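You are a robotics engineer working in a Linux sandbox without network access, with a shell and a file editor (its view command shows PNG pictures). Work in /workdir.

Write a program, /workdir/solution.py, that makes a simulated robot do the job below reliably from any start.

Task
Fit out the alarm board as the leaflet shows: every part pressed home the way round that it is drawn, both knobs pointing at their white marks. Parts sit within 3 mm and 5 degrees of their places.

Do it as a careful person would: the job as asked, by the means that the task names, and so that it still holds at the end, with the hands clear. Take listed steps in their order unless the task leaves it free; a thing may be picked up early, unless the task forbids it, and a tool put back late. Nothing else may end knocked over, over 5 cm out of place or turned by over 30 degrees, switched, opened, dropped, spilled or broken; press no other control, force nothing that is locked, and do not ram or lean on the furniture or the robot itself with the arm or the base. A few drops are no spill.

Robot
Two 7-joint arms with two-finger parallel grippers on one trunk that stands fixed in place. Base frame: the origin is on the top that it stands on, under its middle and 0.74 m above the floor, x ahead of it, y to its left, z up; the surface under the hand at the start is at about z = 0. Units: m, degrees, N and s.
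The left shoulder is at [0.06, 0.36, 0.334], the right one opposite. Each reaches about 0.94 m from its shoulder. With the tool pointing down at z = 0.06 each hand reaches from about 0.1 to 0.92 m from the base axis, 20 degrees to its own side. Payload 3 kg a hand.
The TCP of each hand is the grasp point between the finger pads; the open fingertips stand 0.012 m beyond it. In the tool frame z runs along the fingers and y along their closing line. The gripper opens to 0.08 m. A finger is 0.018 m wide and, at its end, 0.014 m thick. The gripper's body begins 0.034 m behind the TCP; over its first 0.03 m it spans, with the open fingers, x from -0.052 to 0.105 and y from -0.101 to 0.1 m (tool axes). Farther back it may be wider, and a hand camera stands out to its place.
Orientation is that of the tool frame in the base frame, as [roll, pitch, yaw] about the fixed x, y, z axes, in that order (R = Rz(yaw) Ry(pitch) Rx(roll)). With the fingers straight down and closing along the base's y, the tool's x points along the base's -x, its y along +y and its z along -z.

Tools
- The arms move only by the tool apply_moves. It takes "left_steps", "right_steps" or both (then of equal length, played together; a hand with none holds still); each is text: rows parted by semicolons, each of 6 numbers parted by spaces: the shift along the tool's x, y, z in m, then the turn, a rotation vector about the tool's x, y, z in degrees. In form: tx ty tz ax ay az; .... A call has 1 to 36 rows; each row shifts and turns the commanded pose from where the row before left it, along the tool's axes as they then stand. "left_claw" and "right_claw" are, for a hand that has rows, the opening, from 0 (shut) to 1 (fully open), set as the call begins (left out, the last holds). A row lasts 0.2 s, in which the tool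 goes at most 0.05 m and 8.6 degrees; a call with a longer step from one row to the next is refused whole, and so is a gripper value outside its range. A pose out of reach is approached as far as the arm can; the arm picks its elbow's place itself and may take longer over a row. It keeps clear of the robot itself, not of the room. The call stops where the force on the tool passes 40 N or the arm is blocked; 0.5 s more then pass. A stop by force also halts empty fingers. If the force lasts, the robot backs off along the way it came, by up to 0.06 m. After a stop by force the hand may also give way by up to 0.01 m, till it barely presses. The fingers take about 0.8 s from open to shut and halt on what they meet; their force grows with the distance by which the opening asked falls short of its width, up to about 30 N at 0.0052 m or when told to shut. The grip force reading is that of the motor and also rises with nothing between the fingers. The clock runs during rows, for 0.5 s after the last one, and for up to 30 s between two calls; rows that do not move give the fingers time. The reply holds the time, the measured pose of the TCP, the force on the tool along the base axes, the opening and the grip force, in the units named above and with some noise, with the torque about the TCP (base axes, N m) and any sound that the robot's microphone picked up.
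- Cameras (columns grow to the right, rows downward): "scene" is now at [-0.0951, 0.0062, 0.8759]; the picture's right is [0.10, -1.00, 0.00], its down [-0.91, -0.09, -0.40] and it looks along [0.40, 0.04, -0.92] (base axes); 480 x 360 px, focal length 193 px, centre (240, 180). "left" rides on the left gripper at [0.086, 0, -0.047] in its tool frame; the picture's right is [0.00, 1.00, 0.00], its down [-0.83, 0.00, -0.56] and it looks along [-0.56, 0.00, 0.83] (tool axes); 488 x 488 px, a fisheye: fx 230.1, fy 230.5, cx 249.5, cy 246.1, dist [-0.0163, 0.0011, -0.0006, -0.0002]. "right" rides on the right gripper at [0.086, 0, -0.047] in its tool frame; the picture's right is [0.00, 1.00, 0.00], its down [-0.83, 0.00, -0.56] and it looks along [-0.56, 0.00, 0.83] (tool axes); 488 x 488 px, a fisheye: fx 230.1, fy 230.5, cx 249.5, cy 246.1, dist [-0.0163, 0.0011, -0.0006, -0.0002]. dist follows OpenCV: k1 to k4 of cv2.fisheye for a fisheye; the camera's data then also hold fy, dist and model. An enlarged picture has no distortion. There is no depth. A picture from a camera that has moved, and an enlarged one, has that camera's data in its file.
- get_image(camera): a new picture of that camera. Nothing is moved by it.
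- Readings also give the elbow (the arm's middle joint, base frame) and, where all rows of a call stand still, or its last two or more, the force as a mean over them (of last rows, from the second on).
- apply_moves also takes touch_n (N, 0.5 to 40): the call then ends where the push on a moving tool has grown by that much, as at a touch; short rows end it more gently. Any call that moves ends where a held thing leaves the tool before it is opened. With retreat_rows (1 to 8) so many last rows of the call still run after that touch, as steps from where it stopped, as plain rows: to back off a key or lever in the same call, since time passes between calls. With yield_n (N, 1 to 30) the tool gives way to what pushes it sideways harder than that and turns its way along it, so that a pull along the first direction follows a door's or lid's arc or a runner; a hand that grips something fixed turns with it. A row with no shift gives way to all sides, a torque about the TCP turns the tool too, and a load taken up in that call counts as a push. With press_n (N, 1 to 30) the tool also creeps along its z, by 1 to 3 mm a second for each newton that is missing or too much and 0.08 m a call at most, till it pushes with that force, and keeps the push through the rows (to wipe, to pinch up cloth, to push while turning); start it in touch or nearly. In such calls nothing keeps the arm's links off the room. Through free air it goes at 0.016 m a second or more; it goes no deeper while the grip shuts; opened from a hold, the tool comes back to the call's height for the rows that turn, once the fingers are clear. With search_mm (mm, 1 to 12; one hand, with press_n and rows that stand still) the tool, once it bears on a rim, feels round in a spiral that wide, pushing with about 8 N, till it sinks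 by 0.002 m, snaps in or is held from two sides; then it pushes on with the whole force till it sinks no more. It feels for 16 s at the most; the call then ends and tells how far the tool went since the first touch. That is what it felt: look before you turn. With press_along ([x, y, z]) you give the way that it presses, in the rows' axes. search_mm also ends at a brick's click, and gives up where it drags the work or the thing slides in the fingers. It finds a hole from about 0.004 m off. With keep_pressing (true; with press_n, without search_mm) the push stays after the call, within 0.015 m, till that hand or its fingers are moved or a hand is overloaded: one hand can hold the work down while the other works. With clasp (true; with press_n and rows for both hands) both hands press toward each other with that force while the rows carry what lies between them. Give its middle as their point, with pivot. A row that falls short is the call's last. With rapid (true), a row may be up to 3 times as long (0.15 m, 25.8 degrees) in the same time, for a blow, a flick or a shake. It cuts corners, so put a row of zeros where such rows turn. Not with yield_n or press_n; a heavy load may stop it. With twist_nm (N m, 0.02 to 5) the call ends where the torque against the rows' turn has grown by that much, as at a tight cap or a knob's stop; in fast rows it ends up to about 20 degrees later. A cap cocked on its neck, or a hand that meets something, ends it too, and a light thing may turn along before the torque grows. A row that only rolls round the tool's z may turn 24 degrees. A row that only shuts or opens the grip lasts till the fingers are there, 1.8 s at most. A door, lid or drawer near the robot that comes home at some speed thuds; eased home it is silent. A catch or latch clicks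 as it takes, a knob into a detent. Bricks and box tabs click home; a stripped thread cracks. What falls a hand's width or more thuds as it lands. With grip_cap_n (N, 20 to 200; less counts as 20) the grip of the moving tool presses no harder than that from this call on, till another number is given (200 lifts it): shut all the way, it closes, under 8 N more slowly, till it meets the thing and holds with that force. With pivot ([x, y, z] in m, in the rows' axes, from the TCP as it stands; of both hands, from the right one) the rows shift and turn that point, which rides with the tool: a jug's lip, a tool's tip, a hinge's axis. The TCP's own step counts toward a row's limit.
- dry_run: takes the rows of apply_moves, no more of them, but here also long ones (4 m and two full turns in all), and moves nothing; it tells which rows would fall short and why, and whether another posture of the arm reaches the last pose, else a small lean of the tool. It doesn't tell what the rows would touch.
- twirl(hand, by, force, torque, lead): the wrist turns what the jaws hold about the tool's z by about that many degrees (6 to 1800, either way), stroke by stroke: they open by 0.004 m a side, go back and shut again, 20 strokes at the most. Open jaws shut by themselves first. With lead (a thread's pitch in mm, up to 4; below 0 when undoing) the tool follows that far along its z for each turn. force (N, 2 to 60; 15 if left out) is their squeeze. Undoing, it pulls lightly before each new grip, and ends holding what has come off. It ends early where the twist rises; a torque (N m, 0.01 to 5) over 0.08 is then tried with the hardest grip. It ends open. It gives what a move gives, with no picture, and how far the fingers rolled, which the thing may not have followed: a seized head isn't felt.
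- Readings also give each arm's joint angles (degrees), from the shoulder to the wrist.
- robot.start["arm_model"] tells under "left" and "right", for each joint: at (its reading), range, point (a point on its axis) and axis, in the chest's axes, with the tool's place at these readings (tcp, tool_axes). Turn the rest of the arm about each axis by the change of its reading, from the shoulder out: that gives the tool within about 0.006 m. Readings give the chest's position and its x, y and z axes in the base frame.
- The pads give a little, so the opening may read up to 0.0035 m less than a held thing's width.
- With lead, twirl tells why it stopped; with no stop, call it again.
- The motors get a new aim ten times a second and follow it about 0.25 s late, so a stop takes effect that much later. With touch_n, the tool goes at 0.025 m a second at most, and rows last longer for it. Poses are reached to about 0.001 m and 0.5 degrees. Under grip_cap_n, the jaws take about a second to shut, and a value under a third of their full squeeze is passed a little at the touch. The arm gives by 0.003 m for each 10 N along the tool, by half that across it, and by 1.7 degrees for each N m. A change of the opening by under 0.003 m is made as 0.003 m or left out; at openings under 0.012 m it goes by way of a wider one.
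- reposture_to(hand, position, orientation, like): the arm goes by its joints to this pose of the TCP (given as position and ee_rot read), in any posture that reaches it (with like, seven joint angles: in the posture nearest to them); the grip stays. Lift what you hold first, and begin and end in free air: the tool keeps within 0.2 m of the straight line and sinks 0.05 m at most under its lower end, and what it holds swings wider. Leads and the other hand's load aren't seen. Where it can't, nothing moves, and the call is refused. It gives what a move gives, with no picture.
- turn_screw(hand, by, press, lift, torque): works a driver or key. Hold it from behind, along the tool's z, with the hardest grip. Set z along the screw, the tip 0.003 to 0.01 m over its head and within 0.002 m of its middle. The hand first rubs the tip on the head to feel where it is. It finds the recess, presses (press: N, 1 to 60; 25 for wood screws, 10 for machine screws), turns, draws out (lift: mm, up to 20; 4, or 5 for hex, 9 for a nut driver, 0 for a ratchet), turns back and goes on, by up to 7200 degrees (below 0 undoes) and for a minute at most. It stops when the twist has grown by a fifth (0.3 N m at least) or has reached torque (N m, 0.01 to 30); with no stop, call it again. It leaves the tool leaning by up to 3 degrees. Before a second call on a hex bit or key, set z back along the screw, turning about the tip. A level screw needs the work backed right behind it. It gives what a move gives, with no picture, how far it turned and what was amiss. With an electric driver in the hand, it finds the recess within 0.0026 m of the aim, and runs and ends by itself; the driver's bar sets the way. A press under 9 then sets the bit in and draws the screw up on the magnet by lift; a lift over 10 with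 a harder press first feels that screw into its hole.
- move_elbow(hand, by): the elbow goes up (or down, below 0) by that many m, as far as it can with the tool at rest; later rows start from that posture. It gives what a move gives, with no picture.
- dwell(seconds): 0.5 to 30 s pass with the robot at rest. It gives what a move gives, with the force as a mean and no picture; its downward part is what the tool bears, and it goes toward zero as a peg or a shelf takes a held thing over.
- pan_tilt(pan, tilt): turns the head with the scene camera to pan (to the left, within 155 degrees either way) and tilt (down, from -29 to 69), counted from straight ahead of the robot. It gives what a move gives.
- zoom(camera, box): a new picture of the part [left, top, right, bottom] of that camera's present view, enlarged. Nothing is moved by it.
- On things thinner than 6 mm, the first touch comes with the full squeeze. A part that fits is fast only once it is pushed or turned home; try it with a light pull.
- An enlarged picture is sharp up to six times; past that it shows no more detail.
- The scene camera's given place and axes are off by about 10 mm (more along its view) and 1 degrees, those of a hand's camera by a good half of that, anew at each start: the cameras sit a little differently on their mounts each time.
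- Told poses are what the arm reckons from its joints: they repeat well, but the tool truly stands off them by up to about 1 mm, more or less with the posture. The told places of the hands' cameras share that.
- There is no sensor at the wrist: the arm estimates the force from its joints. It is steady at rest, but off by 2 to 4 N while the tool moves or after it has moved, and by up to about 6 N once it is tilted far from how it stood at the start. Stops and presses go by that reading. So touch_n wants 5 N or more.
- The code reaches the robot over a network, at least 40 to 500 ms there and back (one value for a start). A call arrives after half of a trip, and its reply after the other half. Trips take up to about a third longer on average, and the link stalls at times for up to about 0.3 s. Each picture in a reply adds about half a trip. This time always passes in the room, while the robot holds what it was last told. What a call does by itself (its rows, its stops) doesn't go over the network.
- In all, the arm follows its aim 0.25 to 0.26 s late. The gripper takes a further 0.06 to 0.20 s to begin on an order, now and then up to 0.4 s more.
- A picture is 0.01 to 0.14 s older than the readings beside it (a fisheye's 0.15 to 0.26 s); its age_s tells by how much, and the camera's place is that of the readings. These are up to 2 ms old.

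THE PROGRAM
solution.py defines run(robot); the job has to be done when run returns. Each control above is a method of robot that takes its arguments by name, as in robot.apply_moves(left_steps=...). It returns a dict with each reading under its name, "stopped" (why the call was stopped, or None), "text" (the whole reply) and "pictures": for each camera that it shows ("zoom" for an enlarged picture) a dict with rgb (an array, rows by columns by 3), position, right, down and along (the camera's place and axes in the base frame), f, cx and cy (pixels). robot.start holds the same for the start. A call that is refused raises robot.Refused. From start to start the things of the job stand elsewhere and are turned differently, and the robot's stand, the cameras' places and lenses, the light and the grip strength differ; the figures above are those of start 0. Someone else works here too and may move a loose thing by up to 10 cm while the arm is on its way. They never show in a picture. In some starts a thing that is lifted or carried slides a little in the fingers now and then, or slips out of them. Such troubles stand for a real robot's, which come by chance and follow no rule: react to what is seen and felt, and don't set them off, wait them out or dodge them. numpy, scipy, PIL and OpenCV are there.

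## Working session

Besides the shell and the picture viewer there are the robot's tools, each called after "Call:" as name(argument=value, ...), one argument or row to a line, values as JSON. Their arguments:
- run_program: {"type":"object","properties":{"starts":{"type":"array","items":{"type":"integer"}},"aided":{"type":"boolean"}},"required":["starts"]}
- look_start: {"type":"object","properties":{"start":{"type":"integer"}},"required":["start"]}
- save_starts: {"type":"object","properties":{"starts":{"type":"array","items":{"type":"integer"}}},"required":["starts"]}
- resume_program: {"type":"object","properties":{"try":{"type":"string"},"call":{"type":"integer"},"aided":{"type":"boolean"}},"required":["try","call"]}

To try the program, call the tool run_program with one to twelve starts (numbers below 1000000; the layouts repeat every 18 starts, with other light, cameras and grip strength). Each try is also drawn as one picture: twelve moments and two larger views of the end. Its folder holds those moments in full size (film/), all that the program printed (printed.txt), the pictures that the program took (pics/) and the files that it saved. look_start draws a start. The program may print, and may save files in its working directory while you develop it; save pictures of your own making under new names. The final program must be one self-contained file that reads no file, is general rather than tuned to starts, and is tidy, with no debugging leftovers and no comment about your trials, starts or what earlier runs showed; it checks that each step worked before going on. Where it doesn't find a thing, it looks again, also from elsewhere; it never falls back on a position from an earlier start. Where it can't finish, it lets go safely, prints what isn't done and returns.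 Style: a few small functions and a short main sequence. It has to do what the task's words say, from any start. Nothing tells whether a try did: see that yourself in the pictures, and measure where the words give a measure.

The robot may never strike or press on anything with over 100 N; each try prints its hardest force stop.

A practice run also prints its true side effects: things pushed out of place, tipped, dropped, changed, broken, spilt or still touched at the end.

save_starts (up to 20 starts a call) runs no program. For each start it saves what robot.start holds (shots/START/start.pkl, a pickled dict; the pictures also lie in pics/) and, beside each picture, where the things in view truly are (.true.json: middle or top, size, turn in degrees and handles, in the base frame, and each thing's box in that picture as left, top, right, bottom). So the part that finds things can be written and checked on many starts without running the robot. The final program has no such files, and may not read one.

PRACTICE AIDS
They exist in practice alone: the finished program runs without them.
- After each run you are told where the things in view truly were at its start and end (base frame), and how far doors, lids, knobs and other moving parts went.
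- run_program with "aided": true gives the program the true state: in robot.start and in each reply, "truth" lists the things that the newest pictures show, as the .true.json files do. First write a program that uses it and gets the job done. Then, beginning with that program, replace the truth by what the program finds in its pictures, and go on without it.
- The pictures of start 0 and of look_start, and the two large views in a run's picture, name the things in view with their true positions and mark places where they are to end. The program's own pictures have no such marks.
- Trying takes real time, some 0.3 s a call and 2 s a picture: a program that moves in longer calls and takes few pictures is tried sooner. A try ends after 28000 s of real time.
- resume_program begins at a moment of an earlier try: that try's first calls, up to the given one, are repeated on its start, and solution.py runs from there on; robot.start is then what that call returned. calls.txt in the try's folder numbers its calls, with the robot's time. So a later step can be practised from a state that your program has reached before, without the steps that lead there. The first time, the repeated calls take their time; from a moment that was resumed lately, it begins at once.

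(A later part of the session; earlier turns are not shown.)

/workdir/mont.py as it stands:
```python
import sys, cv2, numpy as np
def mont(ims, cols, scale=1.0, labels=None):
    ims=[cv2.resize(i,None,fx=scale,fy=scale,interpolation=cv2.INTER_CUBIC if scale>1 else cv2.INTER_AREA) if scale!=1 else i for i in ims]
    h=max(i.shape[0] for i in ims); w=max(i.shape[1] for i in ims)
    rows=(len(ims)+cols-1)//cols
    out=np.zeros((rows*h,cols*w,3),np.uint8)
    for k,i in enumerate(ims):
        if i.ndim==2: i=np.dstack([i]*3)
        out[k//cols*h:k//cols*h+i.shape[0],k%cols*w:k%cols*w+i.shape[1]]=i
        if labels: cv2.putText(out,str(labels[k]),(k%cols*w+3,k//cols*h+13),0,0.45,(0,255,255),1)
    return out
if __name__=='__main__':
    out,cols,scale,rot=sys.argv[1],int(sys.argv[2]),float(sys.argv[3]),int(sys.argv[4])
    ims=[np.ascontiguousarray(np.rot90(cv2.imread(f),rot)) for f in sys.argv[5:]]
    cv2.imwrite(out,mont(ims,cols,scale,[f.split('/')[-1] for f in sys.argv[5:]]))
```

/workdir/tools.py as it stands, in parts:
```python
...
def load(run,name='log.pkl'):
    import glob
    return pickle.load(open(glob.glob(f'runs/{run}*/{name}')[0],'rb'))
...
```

View /workdir/start0/pics/000_scene.png

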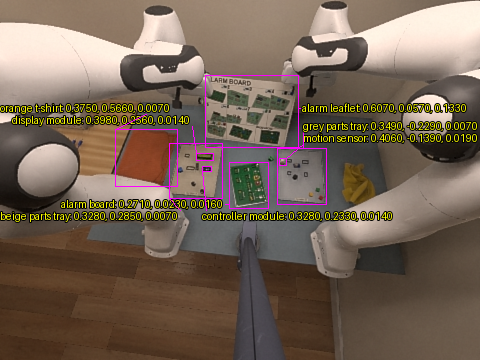

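View /workdir/tmp/boardrect.png

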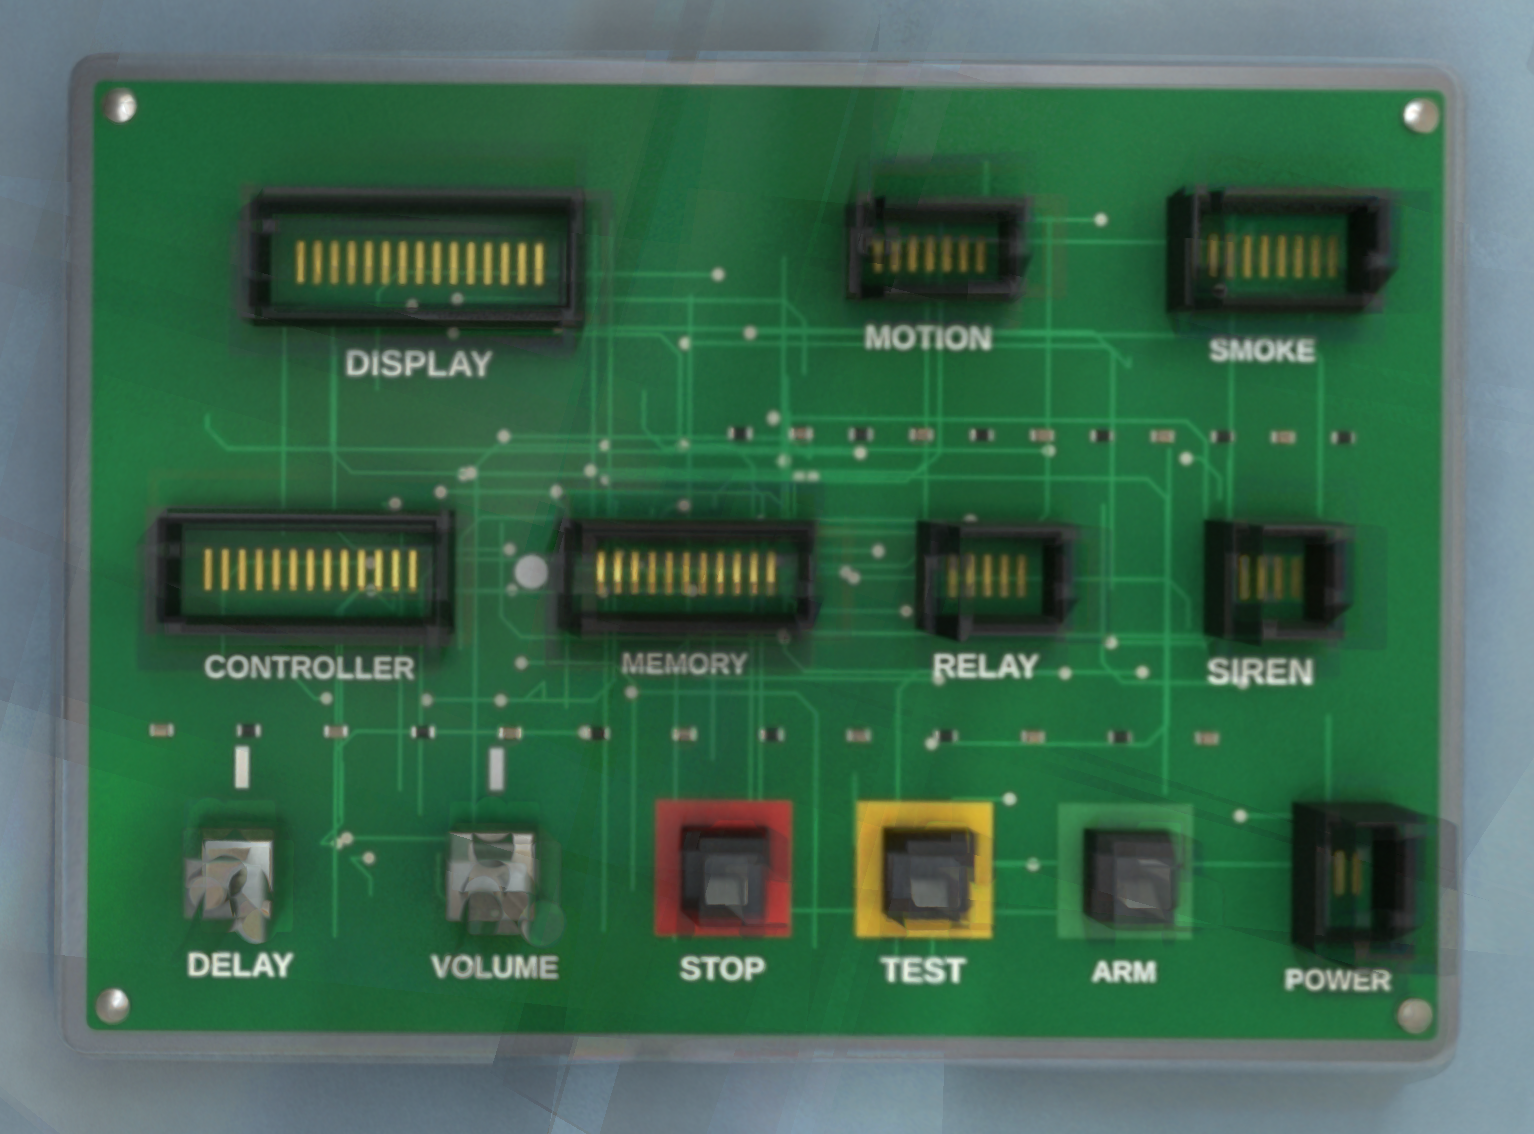

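```bash
cd /workdir && cat > t4.py <<'E'
from tools import *
import glob
ims=[];ims2=[];lab=[]
for d in sorted(glob.glob('runs/009_*')):
    L=pickle.load(open(d+'/log.pkl','rb'))
    ims.append(L[1]['rgb'][...,::-1]); lab.append(d.split('_')[1])
    b=[p for p in L if p['tag']=='board']
    ims2.append(np.rot90(b[1]['rgb'][...,::-1],2))
cv2.imwrite('tmp/a.png',mont(ims,4,1,lab)); cv2.imwrite('tmp/b.png',mont(ims2,4,1,lab))
E
python3 t4.py
```

```text
(no output)
```

View /workdir/tmp/a.png

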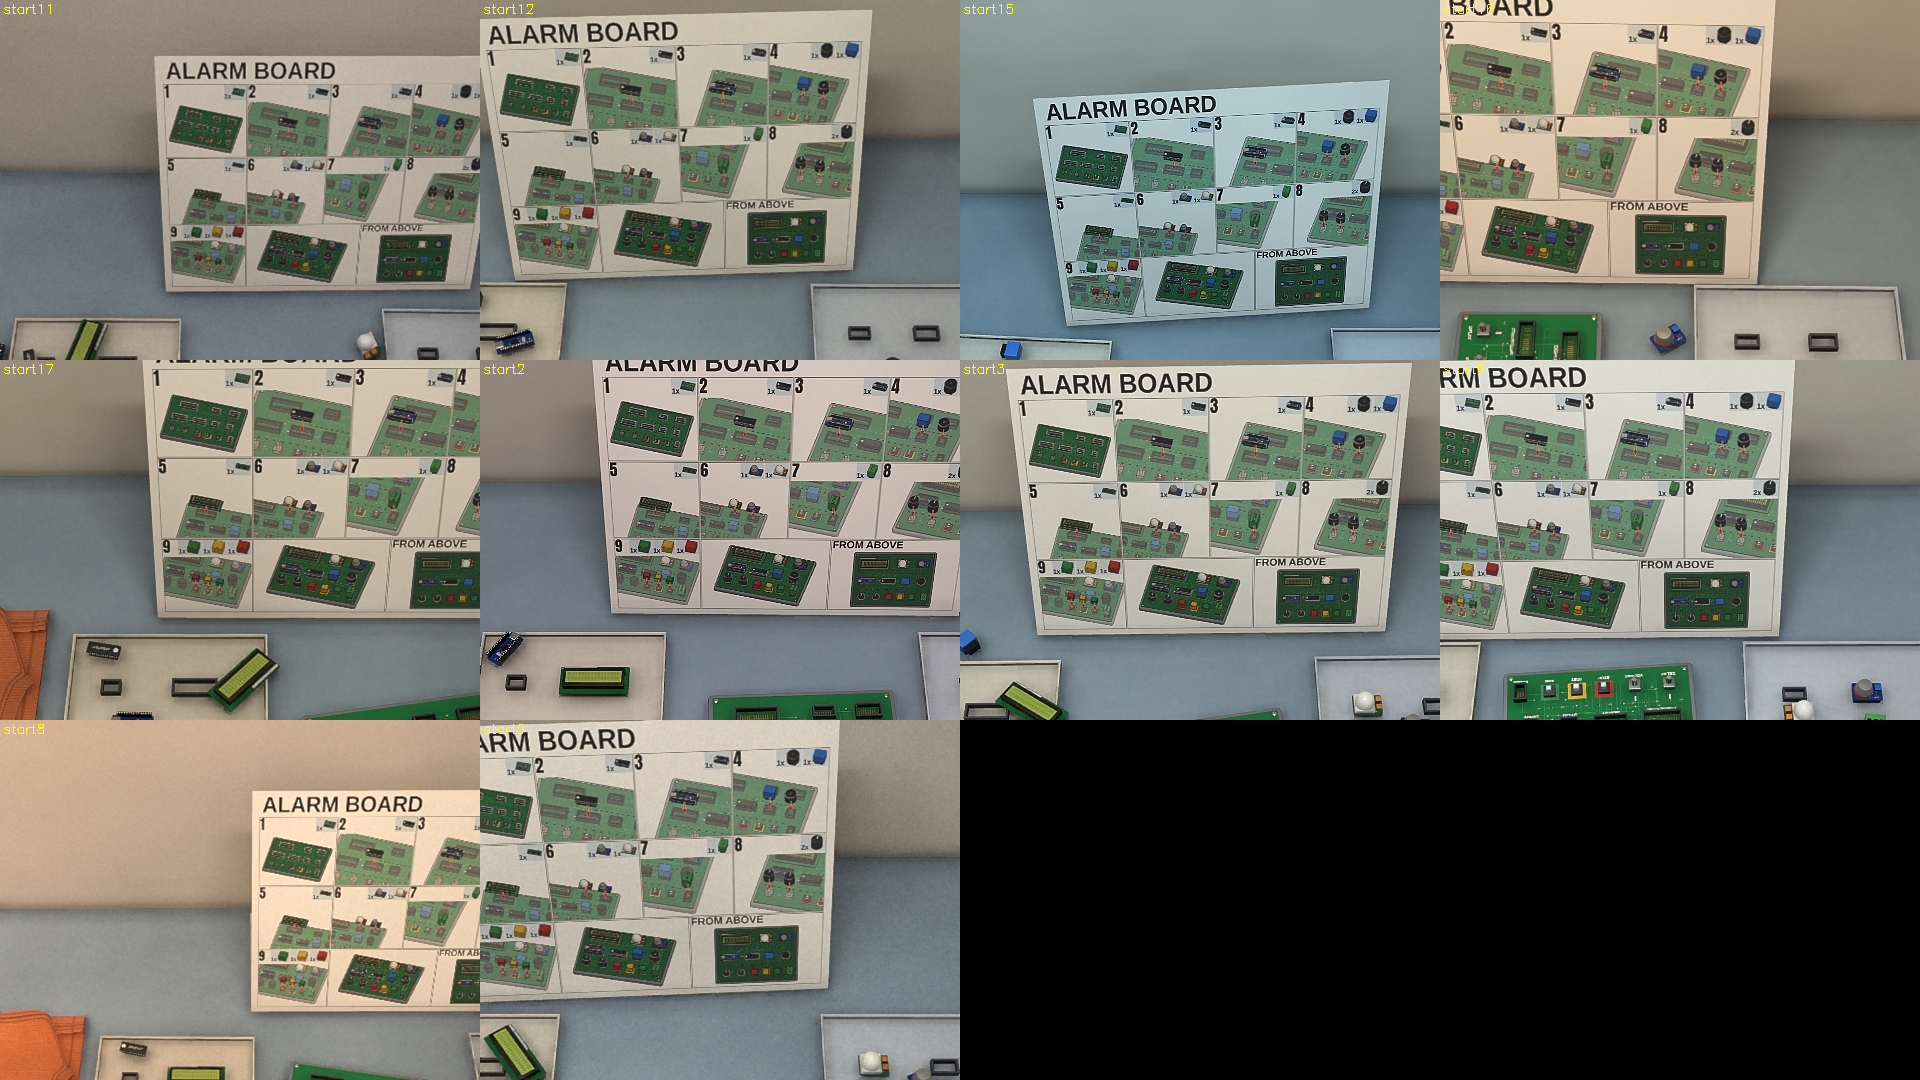

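View /workdir/tmp/b.png

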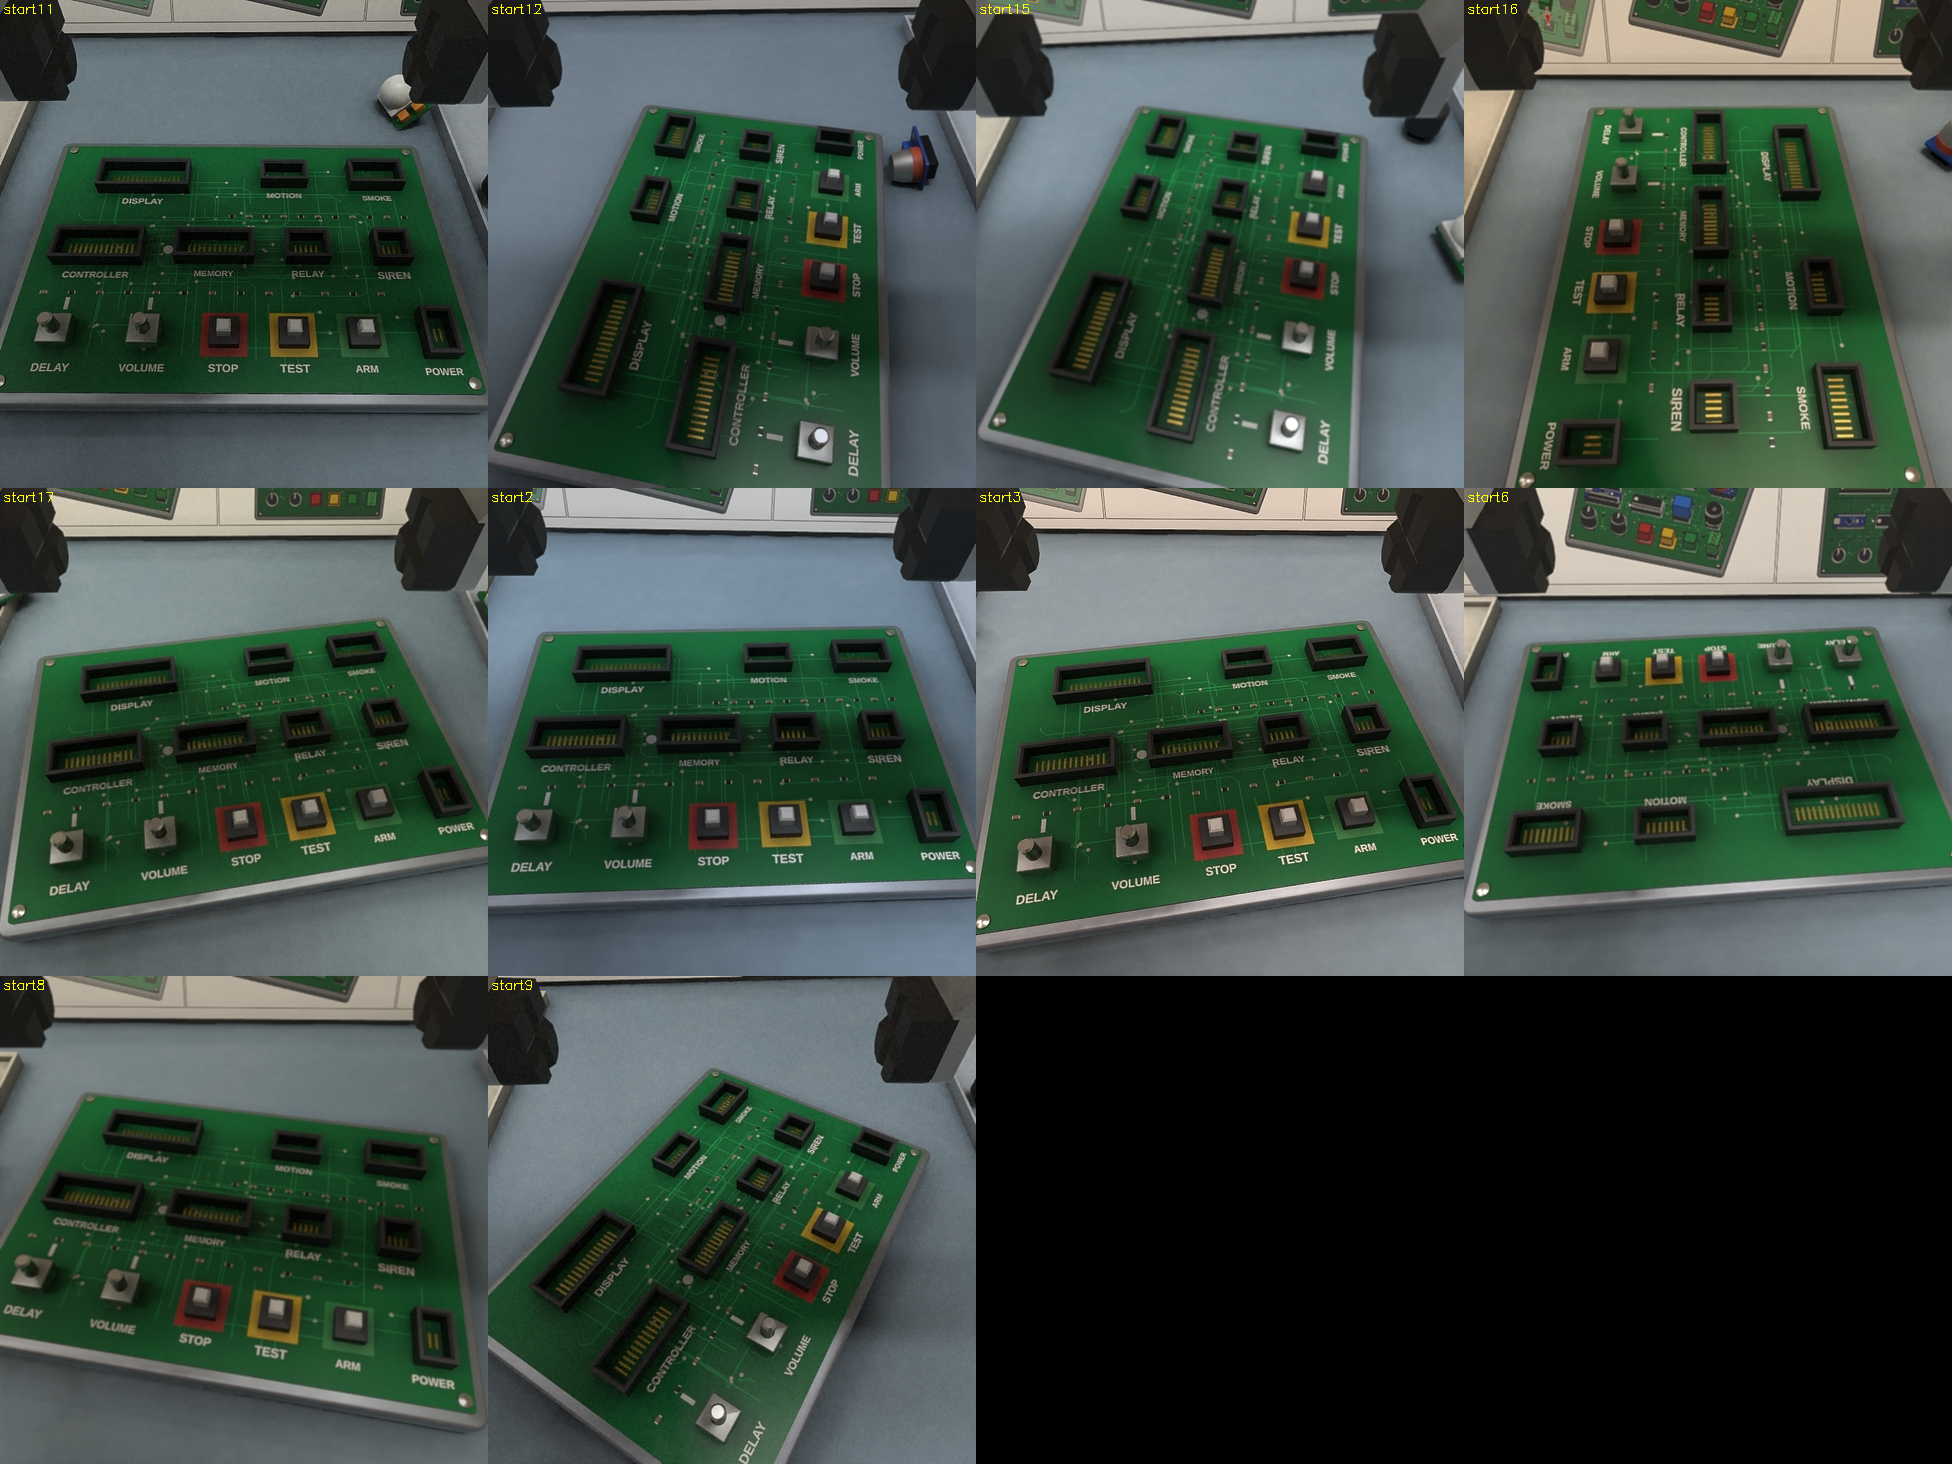

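```bash
cd /workdir && cat > t4.py <<'E'
from tools import *
L=load('004')
def g(p): return np.ascontiguousarray(np.rot90((255*(p['rgb'][...,::-1]/255.)**0.7).astype(np.uint8),2))
cv2.imwrite('tmp/a.png',mont([g(p) for p in L[10:26]],4,1,list(range(10,26))))
cv2.imwrite('tmp/b.png',mont([g(p) for p in L[26:42]],4,1,list(range(26,42))))
cv2.imwrite('tmp/c.png',mont([g(p) for p in L[42:50]],4,1,list(range(42,50))))
E
python3 t4.py
```

```text
(no output)
```

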